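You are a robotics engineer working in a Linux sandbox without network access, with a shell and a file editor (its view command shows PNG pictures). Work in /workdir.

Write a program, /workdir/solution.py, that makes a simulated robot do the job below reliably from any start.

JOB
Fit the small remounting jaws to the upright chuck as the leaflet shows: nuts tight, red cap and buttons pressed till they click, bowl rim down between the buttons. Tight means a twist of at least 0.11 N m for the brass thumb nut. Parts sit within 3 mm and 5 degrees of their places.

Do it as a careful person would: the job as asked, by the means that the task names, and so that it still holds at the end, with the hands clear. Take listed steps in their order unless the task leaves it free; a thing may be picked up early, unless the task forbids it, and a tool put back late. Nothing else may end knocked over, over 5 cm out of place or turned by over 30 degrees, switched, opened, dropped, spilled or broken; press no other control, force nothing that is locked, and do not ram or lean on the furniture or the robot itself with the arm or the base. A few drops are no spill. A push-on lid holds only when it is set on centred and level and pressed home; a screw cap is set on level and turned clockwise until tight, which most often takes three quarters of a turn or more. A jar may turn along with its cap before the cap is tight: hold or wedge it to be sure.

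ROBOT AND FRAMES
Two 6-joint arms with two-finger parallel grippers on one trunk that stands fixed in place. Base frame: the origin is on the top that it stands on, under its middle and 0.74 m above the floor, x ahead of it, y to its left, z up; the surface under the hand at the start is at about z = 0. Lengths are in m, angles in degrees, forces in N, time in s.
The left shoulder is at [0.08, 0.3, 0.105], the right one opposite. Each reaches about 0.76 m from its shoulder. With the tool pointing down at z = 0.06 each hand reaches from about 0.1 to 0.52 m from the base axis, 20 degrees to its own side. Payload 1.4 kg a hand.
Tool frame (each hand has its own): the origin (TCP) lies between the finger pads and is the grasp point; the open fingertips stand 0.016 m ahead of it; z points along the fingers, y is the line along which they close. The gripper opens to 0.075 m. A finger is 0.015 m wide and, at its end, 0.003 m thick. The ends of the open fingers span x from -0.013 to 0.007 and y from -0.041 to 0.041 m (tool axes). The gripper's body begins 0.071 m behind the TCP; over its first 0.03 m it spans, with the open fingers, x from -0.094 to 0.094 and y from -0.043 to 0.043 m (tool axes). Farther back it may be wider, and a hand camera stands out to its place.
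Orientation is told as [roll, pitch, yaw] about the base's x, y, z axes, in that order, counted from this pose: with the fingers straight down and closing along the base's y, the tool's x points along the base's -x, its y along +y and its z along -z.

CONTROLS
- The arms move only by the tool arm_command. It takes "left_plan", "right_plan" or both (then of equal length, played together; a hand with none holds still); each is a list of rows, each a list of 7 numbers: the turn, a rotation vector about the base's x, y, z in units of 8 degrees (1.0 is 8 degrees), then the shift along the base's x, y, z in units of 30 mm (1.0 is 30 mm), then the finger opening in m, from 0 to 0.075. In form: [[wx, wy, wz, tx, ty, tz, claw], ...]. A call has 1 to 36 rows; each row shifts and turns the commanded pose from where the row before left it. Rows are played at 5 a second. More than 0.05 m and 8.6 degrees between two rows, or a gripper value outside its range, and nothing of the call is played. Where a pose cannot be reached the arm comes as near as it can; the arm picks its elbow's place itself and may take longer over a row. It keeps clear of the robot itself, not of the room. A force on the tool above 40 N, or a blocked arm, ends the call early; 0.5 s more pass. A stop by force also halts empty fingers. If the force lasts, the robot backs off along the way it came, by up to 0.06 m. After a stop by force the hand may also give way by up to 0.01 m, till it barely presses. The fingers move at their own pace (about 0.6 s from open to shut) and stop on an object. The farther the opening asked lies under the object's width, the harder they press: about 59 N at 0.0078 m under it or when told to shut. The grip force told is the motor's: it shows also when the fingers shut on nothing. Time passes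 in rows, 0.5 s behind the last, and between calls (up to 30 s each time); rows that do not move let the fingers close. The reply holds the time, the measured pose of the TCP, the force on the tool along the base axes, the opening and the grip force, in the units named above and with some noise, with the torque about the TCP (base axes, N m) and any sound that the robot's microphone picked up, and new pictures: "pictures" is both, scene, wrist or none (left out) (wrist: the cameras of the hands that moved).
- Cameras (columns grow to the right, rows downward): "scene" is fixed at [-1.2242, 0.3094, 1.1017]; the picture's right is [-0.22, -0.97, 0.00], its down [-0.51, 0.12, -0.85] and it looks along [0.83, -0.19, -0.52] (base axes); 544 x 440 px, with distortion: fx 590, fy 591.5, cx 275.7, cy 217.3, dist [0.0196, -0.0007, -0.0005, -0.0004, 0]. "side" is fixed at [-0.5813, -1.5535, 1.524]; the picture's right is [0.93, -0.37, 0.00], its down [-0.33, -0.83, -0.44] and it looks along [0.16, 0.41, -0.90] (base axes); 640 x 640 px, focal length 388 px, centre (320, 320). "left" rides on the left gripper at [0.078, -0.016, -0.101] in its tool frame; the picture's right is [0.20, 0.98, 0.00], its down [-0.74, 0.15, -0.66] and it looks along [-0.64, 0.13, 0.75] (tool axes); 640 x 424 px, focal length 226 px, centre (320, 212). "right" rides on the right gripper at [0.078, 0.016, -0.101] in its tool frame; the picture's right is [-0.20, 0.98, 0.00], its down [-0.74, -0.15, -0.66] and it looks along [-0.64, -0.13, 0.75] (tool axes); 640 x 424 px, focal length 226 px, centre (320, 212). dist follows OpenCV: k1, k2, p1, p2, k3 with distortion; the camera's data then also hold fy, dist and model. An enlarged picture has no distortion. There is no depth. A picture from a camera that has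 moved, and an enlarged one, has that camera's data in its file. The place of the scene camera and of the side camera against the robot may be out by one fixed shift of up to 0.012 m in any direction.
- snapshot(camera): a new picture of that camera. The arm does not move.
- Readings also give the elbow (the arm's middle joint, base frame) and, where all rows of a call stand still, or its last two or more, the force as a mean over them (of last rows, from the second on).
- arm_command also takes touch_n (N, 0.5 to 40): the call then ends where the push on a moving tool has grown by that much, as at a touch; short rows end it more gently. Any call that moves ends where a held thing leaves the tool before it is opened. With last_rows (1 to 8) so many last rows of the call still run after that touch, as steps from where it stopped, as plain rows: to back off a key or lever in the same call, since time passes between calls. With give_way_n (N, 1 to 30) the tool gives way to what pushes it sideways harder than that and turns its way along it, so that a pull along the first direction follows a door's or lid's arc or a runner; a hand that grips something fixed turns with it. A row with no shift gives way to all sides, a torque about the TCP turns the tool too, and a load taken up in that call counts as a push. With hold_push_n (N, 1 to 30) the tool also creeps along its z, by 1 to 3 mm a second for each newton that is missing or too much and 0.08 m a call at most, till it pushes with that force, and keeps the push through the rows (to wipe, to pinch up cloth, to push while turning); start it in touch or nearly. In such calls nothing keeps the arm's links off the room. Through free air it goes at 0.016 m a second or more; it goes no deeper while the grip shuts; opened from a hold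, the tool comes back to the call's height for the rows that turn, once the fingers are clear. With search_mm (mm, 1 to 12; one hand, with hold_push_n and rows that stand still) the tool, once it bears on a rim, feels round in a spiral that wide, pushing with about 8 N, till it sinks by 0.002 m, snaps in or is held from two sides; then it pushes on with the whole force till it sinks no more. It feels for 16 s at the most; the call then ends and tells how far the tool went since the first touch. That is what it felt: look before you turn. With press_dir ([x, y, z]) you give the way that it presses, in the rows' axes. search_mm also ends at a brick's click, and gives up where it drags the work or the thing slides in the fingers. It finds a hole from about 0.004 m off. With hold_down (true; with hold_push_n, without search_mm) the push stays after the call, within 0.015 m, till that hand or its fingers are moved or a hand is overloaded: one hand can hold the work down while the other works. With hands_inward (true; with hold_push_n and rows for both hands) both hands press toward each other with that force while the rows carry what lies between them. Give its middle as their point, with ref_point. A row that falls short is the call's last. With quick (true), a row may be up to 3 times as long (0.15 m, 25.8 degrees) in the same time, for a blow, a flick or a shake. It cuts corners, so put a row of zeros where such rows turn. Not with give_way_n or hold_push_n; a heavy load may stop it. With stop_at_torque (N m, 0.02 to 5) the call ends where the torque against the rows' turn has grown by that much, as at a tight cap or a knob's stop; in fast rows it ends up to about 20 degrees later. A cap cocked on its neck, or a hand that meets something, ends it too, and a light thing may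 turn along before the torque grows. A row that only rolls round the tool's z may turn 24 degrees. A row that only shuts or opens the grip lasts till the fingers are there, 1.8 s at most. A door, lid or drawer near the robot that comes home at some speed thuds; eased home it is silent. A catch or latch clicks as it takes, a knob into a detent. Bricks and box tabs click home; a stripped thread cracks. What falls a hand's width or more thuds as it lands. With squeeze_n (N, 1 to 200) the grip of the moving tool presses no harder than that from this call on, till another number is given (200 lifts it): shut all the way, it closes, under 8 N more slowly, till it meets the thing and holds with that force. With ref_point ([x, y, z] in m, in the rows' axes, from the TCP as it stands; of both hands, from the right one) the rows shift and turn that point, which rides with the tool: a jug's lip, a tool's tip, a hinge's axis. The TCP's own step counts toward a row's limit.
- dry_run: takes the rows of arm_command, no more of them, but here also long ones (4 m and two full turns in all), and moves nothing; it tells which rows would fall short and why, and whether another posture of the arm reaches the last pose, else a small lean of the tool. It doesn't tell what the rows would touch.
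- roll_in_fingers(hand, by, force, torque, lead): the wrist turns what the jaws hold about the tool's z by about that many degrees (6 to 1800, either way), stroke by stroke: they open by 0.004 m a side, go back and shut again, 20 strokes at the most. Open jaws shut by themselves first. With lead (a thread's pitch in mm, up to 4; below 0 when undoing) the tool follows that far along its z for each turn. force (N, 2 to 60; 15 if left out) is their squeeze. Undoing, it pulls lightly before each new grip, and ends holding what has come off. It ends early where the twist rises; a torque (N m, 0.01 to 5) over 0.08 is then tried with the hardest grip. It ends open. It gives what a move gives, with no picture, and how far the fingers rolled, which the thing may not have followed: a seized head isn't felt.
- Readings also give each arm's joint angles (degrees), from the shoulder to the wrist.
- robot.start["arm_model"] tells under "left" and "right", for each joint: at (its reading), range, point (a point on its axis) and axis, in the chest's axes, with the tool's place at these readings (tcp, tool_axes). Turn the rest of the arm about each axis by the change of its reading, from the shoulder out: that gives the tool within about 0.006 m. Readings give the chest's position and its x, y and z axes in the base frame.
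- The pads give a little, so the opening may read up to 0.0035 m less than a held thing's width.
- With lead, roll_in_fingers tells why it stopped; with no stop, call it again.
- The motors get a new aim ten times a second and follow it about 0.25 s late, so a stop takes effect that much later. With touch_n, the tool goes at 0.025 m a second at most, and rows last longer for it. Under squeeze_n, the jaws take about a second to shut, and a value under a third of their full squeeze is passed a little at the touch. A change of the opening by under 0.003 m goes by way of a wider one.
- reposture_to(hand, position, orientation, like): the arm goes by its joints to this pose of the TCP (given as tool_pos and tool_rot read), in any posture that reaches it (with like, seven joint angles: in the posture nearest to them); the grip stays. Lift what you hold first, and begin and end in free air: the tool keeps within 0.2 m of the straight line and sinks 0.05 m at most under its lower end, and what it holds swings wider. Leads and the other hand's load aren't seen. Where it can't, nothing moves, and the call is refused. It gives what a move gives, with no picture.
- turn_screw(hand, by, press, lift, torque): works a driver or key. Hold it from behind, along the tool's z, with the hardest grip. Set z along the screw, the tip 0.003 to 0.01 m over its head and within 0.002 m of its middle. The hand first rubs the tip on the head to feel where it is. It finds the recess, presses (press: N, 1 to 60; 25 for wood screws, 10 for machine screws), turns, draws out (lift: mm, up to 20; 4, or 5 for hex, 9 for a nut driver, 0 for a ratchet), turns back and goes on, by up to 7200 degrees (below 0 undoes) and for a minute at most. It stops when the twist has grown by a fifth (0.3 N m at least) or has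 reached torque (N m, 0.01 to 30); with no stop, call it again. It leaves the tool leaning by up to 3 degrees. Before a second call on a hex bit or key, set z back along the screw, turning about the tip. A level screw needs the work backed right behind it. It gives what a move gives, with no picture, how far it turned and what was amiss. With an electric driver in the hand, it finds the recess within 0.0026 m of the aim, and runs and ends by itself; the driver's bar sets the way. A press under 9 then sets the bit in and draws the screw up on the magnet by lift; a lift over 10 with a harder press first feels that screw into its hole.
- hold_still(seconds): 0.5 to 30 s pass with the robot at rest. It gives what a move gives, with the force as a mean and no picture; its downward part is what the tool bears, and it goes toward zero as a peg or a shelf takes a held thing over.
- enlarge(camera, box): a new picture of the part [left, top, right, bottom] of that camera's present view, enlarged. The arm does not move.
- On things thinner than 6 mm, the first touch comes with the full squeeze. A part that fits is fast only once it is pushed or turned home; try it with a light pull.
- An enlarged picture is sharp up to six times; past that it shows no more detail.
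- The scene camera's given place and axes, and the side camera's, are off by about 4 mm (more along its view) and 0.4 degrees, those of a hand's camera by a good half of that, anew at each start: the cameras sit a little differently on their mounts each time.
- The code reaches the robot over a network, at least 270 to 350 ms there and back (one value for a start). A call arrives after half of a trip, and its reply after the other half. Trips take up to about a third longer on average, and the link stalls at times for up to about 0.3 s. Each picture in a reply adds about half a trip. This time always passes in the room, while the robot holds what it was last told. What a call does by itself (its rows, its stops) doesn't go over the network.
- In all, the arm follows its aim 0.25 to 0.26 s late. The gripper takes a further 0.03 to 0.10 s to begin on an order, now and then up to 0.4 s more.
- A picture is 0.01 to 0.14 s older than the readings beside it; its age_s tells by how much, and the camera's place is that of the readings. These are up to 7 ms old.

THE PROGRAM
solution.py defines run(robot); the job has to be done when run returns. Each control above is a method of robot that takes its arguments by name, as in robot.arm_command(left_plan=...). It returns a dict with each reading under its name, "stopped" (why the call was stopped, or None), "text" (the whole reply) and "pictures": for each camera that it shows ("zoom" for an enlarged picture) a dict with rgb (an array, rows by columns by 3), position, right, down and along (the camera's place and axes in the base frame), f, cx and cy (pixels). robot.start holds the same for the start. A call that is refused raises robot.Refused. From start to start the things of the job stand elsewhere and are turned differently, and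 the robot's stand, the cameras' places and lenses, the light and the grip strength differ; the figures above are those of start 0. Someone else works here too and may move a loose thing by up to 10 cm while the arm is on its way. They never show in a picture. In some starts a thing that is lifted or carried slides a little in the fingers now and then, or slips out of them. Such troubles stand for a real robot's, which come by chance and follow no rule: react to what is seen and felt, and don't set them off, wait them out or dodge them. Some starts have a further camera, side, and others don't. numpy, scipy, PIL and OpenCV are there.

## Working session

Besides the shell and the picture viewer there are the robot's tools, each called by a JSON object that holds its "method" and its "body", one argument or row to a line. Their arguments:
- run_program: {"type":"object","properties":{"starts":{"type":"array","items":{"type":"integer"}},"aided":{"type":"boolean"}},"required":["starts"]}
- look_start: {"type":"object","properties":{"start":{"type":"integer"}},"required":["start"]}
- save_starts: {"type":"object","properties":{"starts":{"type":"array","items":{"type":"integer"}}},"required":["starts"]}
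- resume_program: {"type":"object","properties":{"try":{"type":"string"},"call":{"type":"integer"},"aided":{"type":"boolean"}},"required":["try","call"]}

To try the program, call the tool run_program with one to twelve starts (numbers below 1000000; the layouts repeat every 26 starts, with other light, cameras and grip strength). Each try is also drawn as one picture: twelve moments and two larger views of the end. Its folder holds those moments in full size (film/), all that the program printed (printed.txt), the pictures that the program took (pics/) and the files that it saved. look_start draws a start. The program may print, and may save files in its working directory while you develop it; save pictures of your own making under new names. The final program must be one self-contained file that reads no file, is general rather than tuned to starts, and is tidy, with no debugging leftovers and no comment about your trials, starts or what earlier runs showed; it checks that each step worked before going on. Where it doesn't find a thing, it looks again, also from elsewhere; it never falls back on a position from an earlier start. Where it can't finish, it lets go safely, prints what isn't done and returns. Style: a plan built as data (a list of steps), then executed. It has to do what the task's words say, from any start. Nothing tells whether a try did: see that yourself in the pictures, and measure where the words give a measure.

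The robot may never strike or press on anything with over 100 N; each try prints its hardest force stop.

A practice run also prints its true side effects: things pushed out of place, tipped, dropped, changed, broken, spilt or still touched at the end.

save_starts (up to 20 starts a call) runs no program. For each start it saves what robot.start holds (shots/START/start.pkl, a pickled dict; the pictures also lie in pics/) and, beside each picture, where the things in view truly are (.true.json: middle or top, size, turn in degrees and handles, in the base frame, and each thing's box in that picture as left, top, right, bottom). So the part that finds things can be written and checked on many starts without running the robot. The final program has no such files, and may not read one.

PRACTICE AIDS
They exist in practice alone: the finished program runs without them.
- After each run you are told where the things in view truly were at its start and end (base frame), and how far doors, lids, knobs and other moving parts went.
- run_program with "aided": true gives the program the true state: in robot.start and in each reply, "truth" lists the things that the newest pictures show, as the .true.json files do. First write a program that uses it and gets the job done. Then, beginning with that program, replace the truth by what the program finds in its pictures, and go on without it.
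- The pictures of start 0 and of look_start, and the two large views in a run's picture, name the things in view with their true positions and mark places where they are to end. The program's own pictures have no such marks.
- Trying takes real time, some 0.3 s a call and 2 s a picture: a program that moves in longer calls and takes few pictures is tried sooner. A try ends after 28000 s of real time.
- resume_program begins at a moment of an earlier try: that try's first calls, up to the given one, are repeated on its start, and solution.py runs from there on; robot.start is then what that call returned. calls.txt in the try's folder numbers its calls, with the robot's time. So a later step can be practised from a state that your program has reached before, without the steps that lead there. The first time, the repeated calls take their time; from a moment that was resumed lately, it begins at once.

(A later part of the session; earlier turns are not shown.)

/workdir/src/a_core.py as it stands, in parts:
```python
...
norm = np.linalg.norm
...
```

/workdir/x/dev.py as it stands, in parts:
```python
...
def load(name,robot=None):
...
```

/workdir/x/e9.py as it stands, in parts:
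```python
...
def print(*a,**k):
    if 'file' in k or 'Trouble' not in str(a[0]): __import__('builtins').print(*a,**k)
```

```bash
cd /workdir; cat runs/062_start270/pics/$(ls runs/062_start270/pics | grep left.json | tail -1) | head -c 600; cat > t59.py <<'E'
import glob,sys,json,numpy as np
from PIL import Image, ImageDraw
run=sys.argv[1]
num=lambda p:int(p.split('/')[-1].split('_')[0])
M=Image.new('RGB',(1920,1080));E=Image.new('RGB',(1920,960))
for i,d in enumerate(sorted(glob.glob(f'runs/{run}_*'))):
    ps=sorted([p for p in glob.glob(d+'/pics/*.png') if 'zoom' not in p and ('left' in p or 'right' in p)], key=num)
    best=None
    for p in ps[-60:]:
        a=np.asarray(Image.open(p).convert('RGB')).astype(float)+5
        r,g,b=a[...,0],a[...,1],a[...,2]
        red=(r/g>2.2)&(r>70);red[330:]=0
        if red.sum()<25: continue
        y,x=np.median(np.argwhere(red),axis=0)
        if y>95 and 150<x<490: best=p,x,y
    p,x,y=best
    im=Image.open(p).convert('RGB').crop((int(x-160),int(y-130),int(x+160),int(y+110))).resize((480,360),Image.LANCZOS)
    ImageDraw.Draw(im).text((4,4),d[-3:]+' '+p.split('/')[-1]+' of %d'%num(ps[-1]),fill='yellow')
    M.paste(im,((i%4)*480,(i//4)*360))
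    z=sorted(glob.glob(d+'/pics/*_zoom.png'), key=num)[-1]
    im=Image.open(z).convert('RGB').resize((480,318));ImageDraw.Draw(im).text((4,4),d[-3:],fill='yellow');E.paste(im,((i%4)*480,(i//4)*320))
M.save(f'v/pre{run}.png');E.save(f'v/end{run}.png')
E
python3 t59.py 062
```

```text
{"position": [0.2509, 0.0082, 0.2478], "right": [0.5706, 0.8145, -0.105], "down": [0.3086, -0.0942, 0.9465], "along": [0.761, -0.5724, -0.3051], "f": 226.5, "cx": 320.0, "cy": 212.0, "age_s": 0.054}
```

View /workdir/v/pre062.png

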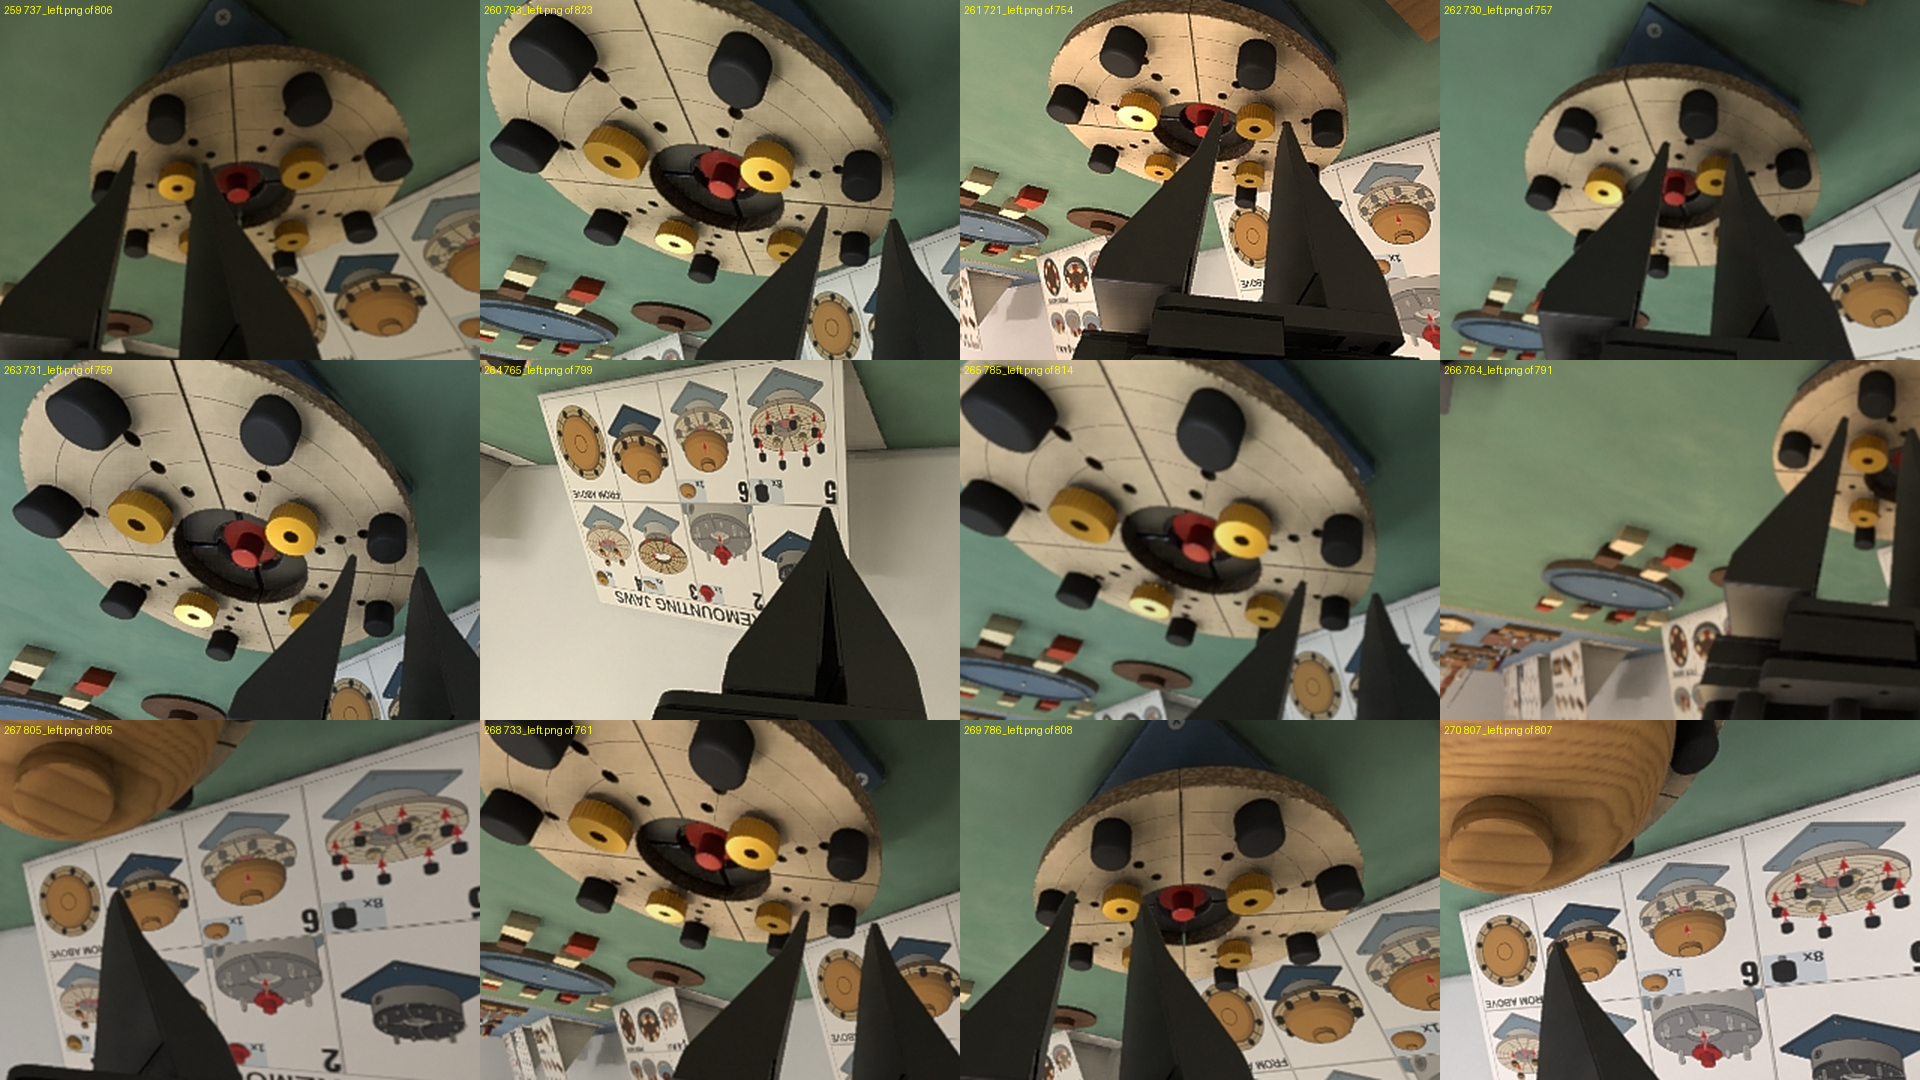

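View /workdir/v/end062.png

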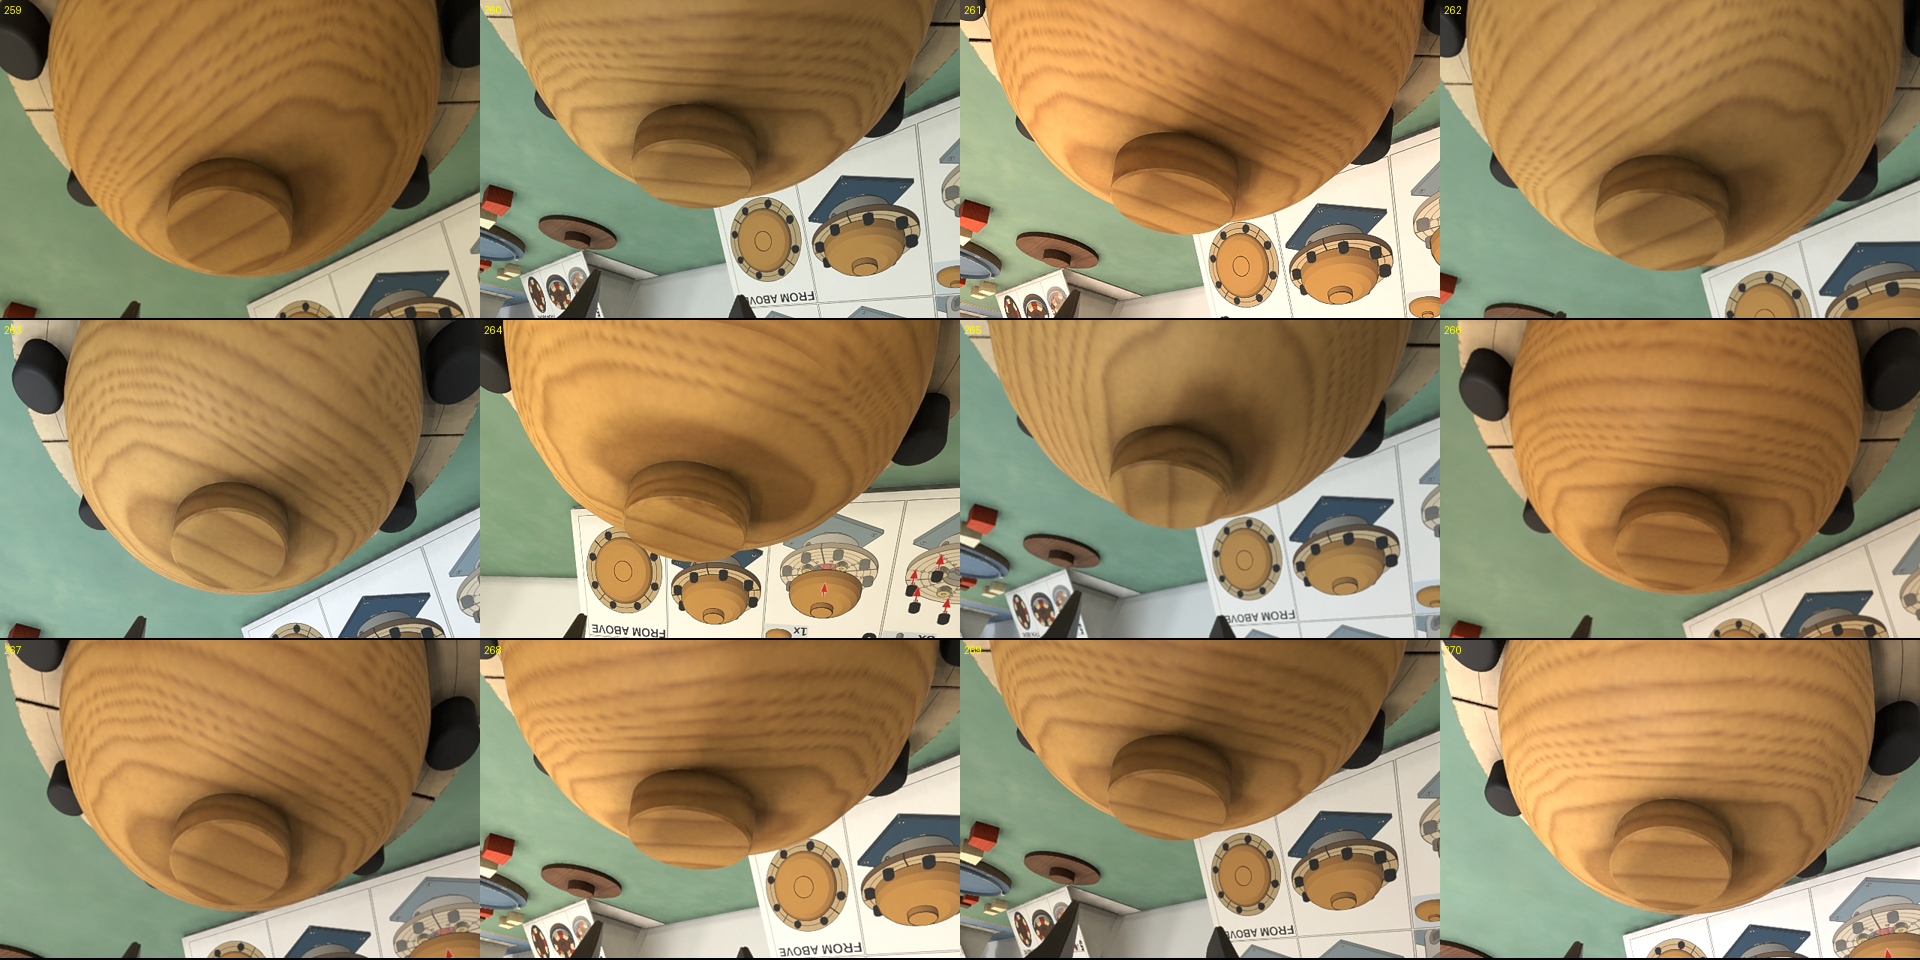

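```bash
cd /workdir && cat > t60.py <<'E'
import glob,sys,json,numpy as np
from PIL import Image, ImageDraw
num=lambda p:int(p.split('/')[-1].split('_')[0])
C={264:(.348,-.16),266:(.348,-.06),267:(.348,-.06),270:(.348,-.06)}
M=Image.new('RGB',(1920,1080))
for i,(s,c) in enumerate(C.items()):
    d=f'runs/062_start{s}'
    ps=sorted([p for p in glob.glob(d+'/pics/*.png') if 'zoom' not in p and ('left' in p or 'right' in p)], key=num)
    last=num(ps[-1]);c=np.r_[c,.09];cand=[]
    for k,p in enumerate(ps[:-1]):
        if not last-230<num(p)<last-20: continue
        j=json.load(open(p[:-3]+'json'));v=c-j['position'];z=v@j['along'];x=320+j['f']*(v@j['right'])/z;y=212+j['f']*(v@j['down'])/z
        nxt=json.load(open(ps[k+1][:-3]+'json'))
        if z>0 and y>70 and 150<x<490 and np.linalg.norm(v)<.3 and np.linalg.norm(np.array(nxt['position'])-j['position'])>.06: cand.append((p,x,y))
    for r,(p,x,y) in enumerate(cand[-2:]):
        im=Image.open(p).convert('RGB').crop((int(x-160),int(y-130),int(x+160),int(y+110))).resize((480,360),Image.LANCZOS)
        ImageDraw.Draw(im).text((4,4),d[-3:]+' '+p.split('/')[-1]+' of %d'%last,fill='yellow');M.paste(im,(i*480,r*360))
for i,d in enumerate(('061_start257','061_start258','062_start262','062_start264')):
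    d='runs/'+d
    calls=[l.split() for l in open(d+'/calls.txt') if 'snapshot' in l];print(d,calls)
E
python3 t60.py; head -3 runs/061_start257/calls.txt; ls runs/061_start257/pics | grep png | sed -n 95,125p | tr '\n' ' '
```

```text
runs/061_start257 [['97', '213.6', 's', 'snapshot']]
runs/061_start258 [['703', '1378.3', 's', 'snapshot']]
runs/062_start262 [['116', '250.8', 's', 'snapshot']]
runs/062_start264 [['706', '1378.7', 's', 'snapshot']]
1 0.2 s enlarge
2 3.3 s enlarge
3 10.4 s arm_command
180_zoom.png 182_left.png 183_zoom.png 186_left.png 187_zoom.png 188_left.png 189_zoom.png 191_left.png 192_zoom.png 193_left.png 194_zoom.png 195_left.png 196_zoom.png 197_left.png 198_zoom.png 206_left.png 207_zoom.png 209_left.png 210_zoom.png 212_left.png 213_zoom.png 217_left.png 218_zoom.png 219_left.png 220_zoom.png 221_left.png 222_zoom.png 223_left.png 224_zoom.png 225_left.png 226_zoom.png 
```

```bash
cd /workdir && cat >> t60.py <<'E'
M.crop((0,0,1920,720)).save('v/pre062b.png')
S=Image.new('RGB',(1920,4*212*2))
for i,(d,call) in enumerate((('061_start257',97),('061_start258',703),('062_start262',116),('062_start264',706))):
    d='runs/'+d;n=sum(1 for l in open(d+'/calls.txt'))
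    ps=sorted([p for p in glob.glob(d+'/pics/*.png') if 'zoom' not in p and ('left' in p or 'right' in p)], key=num)
    est=call+18 if call<300 else num(ps[-1])-(n-call)
    ps=sorted(sorted(ps,key=lambda p:abs(num(p)-est))[:12],key=num)
    for k,p in enumerate(ps):
        im=Image.open(p).convert('RGB').resize((320,212));ImageDraw.Draw(im).text((4,4),d[-3:]+' '+p.split('/')[-1],fill='yellow');S.paste(im,((k%6)*320,(2*i+k//6)*212))
S.save('v/slips.png')
E
python3 t60.py >/dev/null
```

```text
(no output)
```

View /workdir/v/pre062b.png

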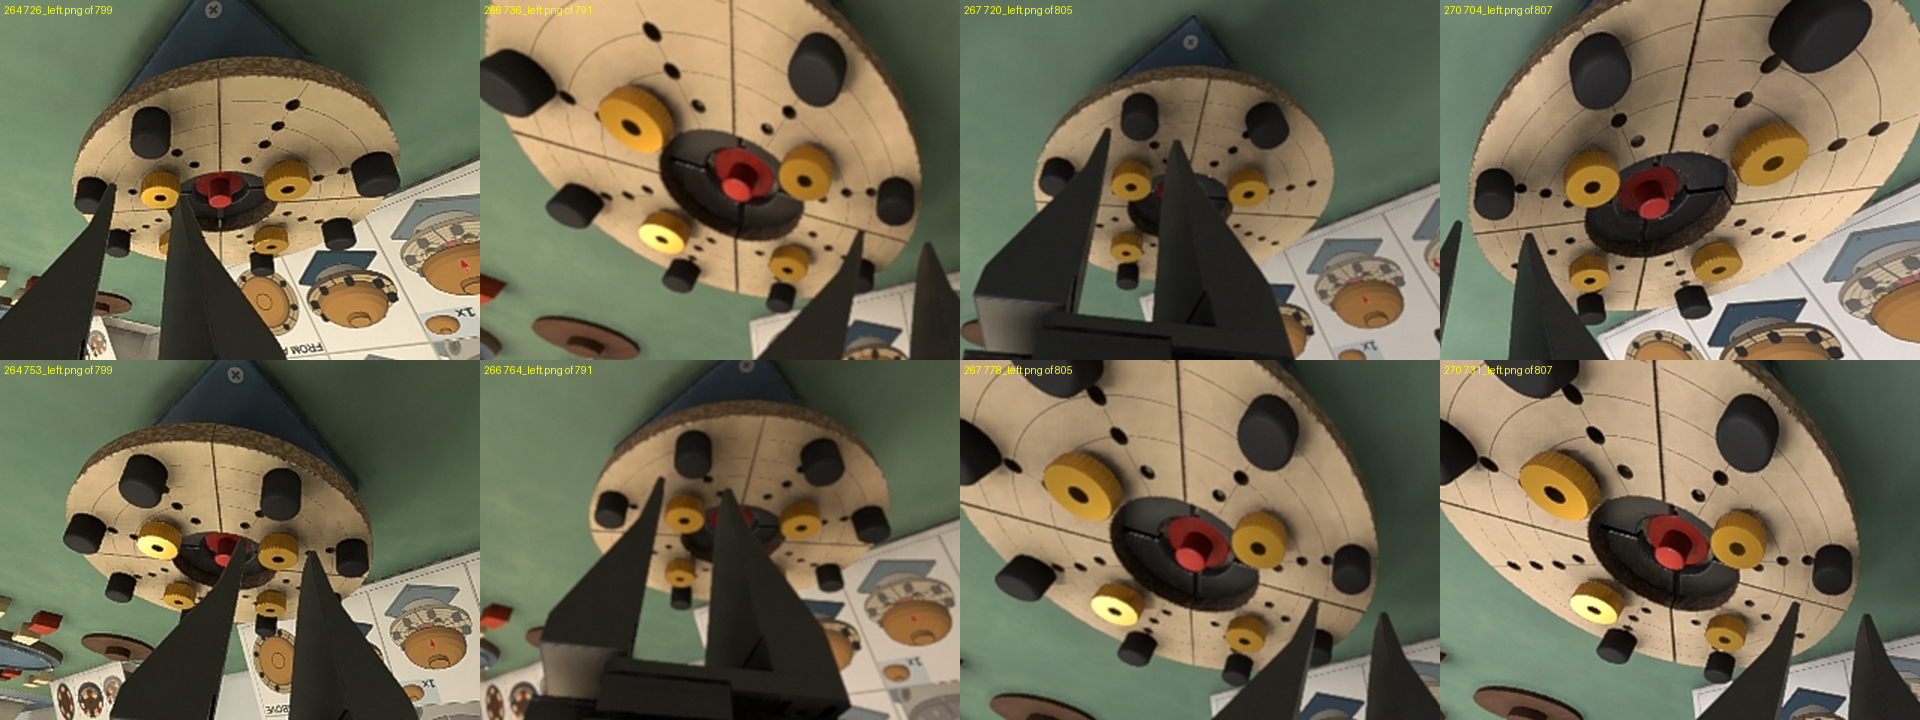

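View /workdir/v/slips.png

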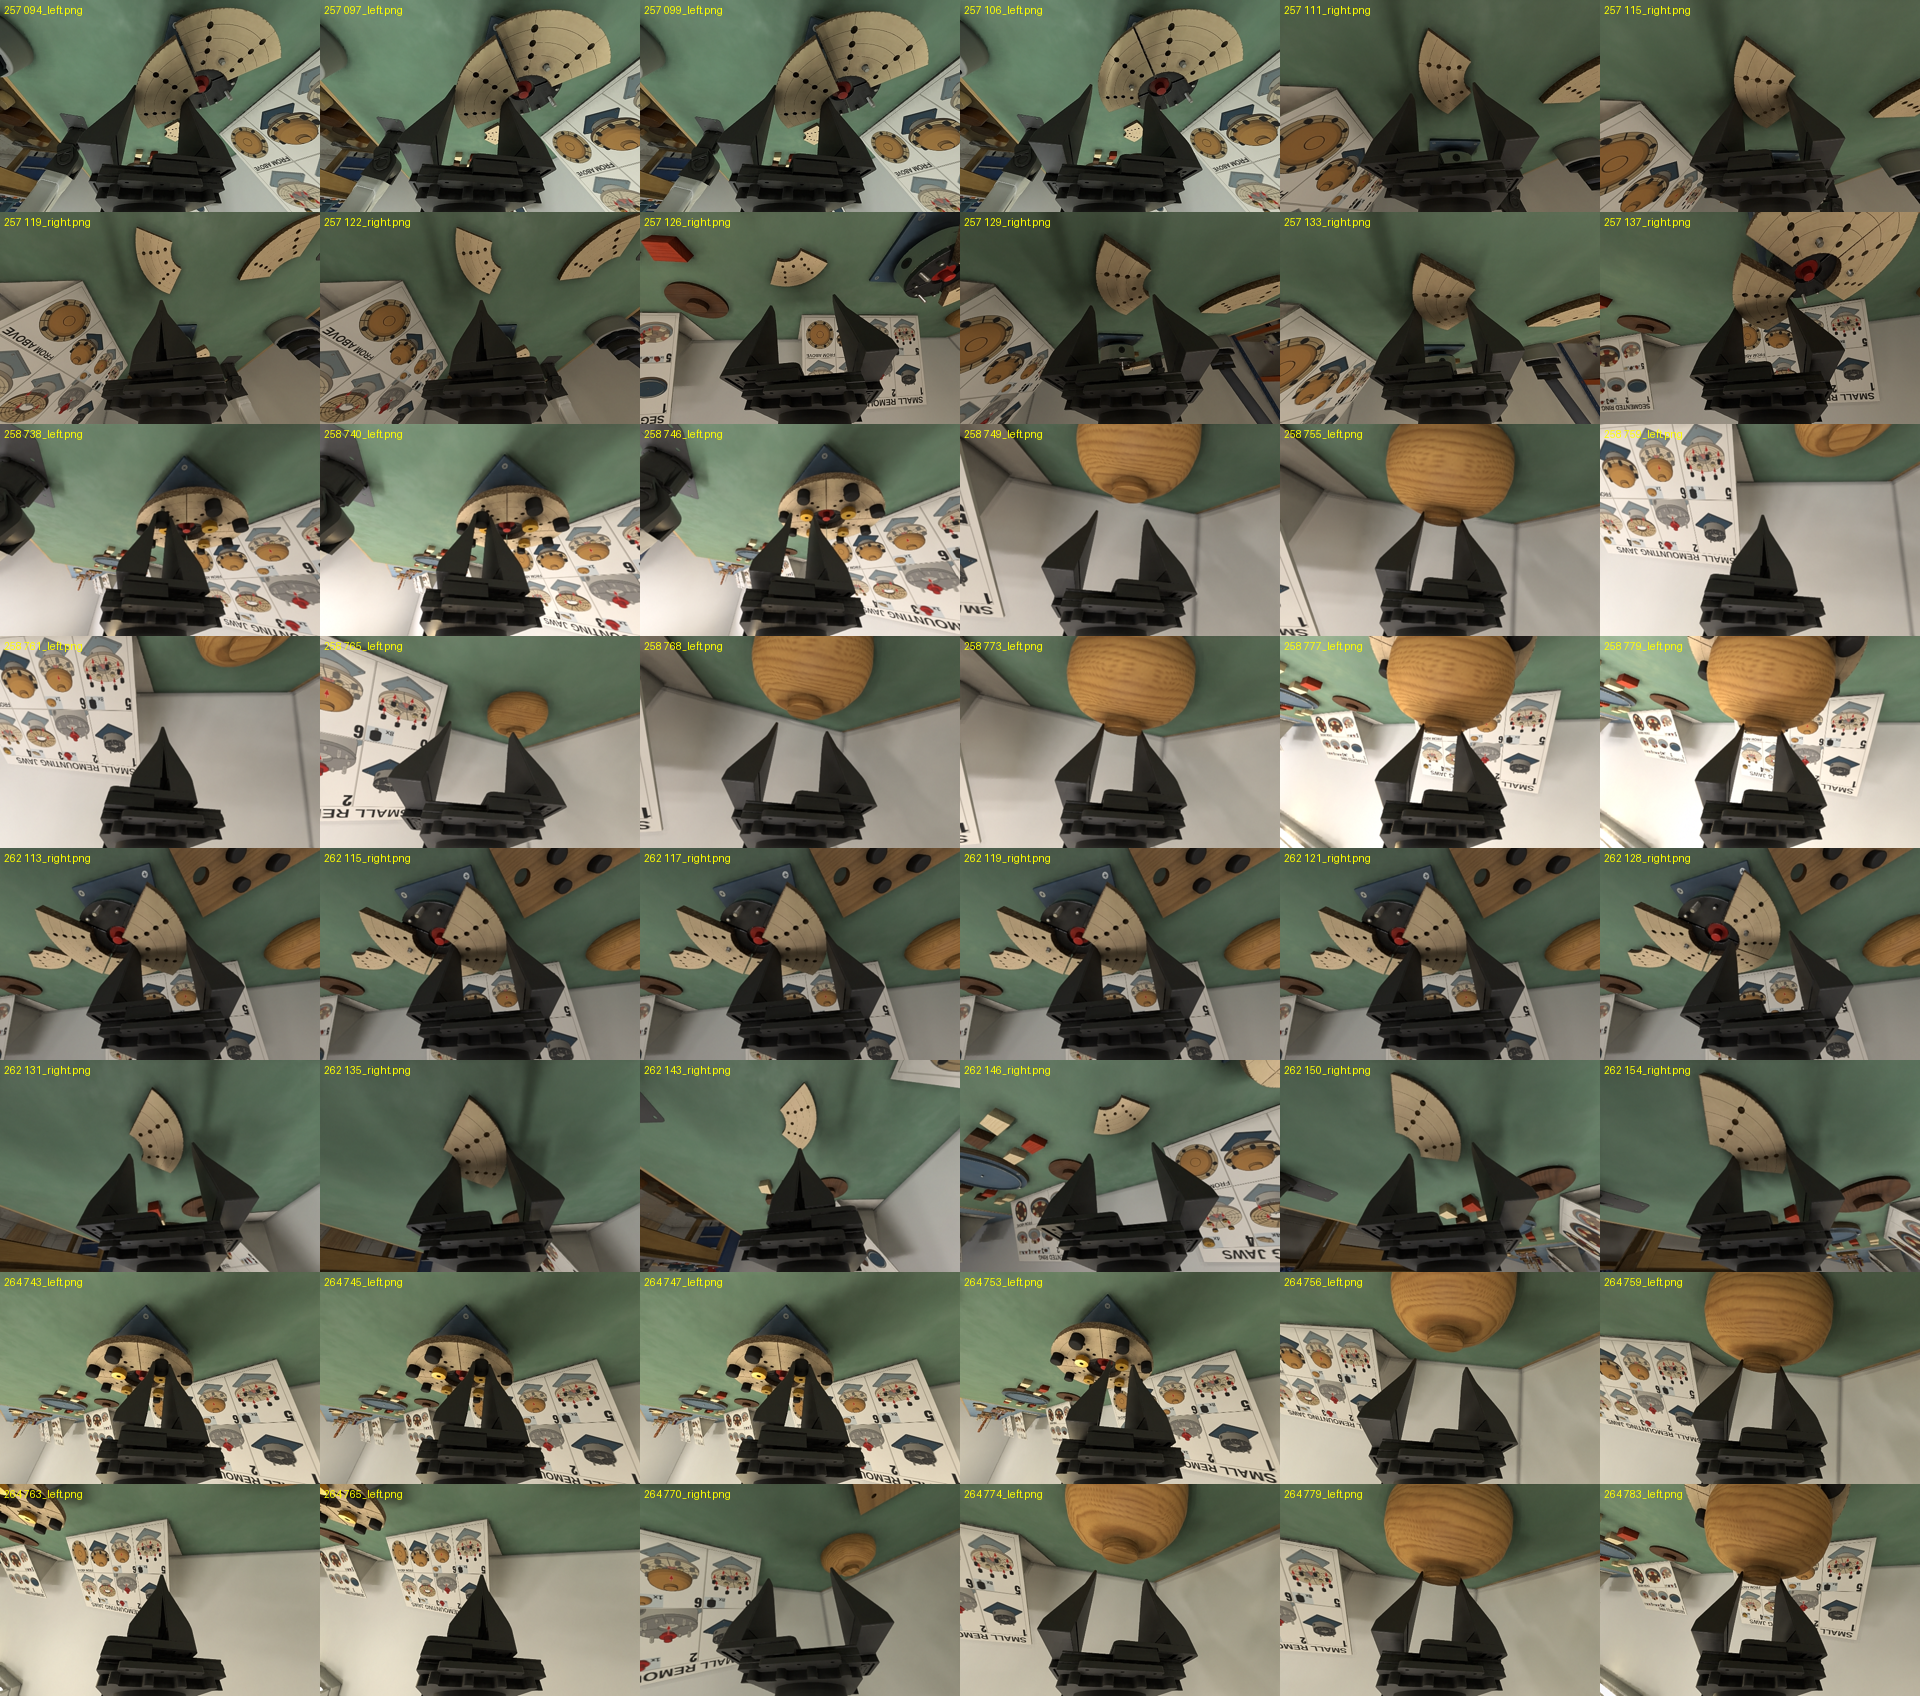

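```bash
cd /workdir; cmp solution.py old/solution_061.py && echo same; sed -n 1,6p solution.py; grep -n "#" solution.py | grep -v "# --" | cut -c1-170; grep -n -i "trial\|debug\|earlier\|pickle\|truth\|open(\|\.json\|\.pkl\|TODO" solution.py
```

```text
same
"""Fit the small remounting jaws to the upright chuck, as the leaflet shows.

Everything is found with the two wrist cameras: the known shapes of the parts are
fitted to the edges in the pictures. The same fits tell where the hand truly is,
which the soft arms' own readings do not.
"""
184:# How the colour changes across an edge, going toward its inner side.
307:# A part's origin is on its axis, in the face that it sits on. A quarter's is on the
308:# chuck's axis, with x along its middle line. The chuck's is in the top of its jaws.
387:# One finger's corners in mm, in tool axes, with y counted from its pad.
694:# An arm errs by its joints' zeros, their sag, its foot's place and its tool's place,
695:# and by some more that holds only near one posture.
698:LEVEL_ERRORS = [0, 12, 13]  # The first joint's zero and the foot's x and y, of which the table top tells nothing.
973:# A fallen part rests on a level surface or is propped on something. For each case: how far it
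974:# may be from the first guess, the doubt that is left after a fit, and how much less likely it is.
1213:# width: between the pads; entry: how high over its seat a part first touches;
1214:# lead: the point that has to meet its mate; push: the presses in N to try till it clicks.
1227:FIRM_OVERHANG = 28.5 * MM  # A part that is gripped farther from its middle droops in the fingers.
1233:# The robot keeps points inside its fingers, palms and cameras out of these rods (two ends
1234:# and a radius), which lie round its mast and round each arm's foot and upper arm. All in mm.
```

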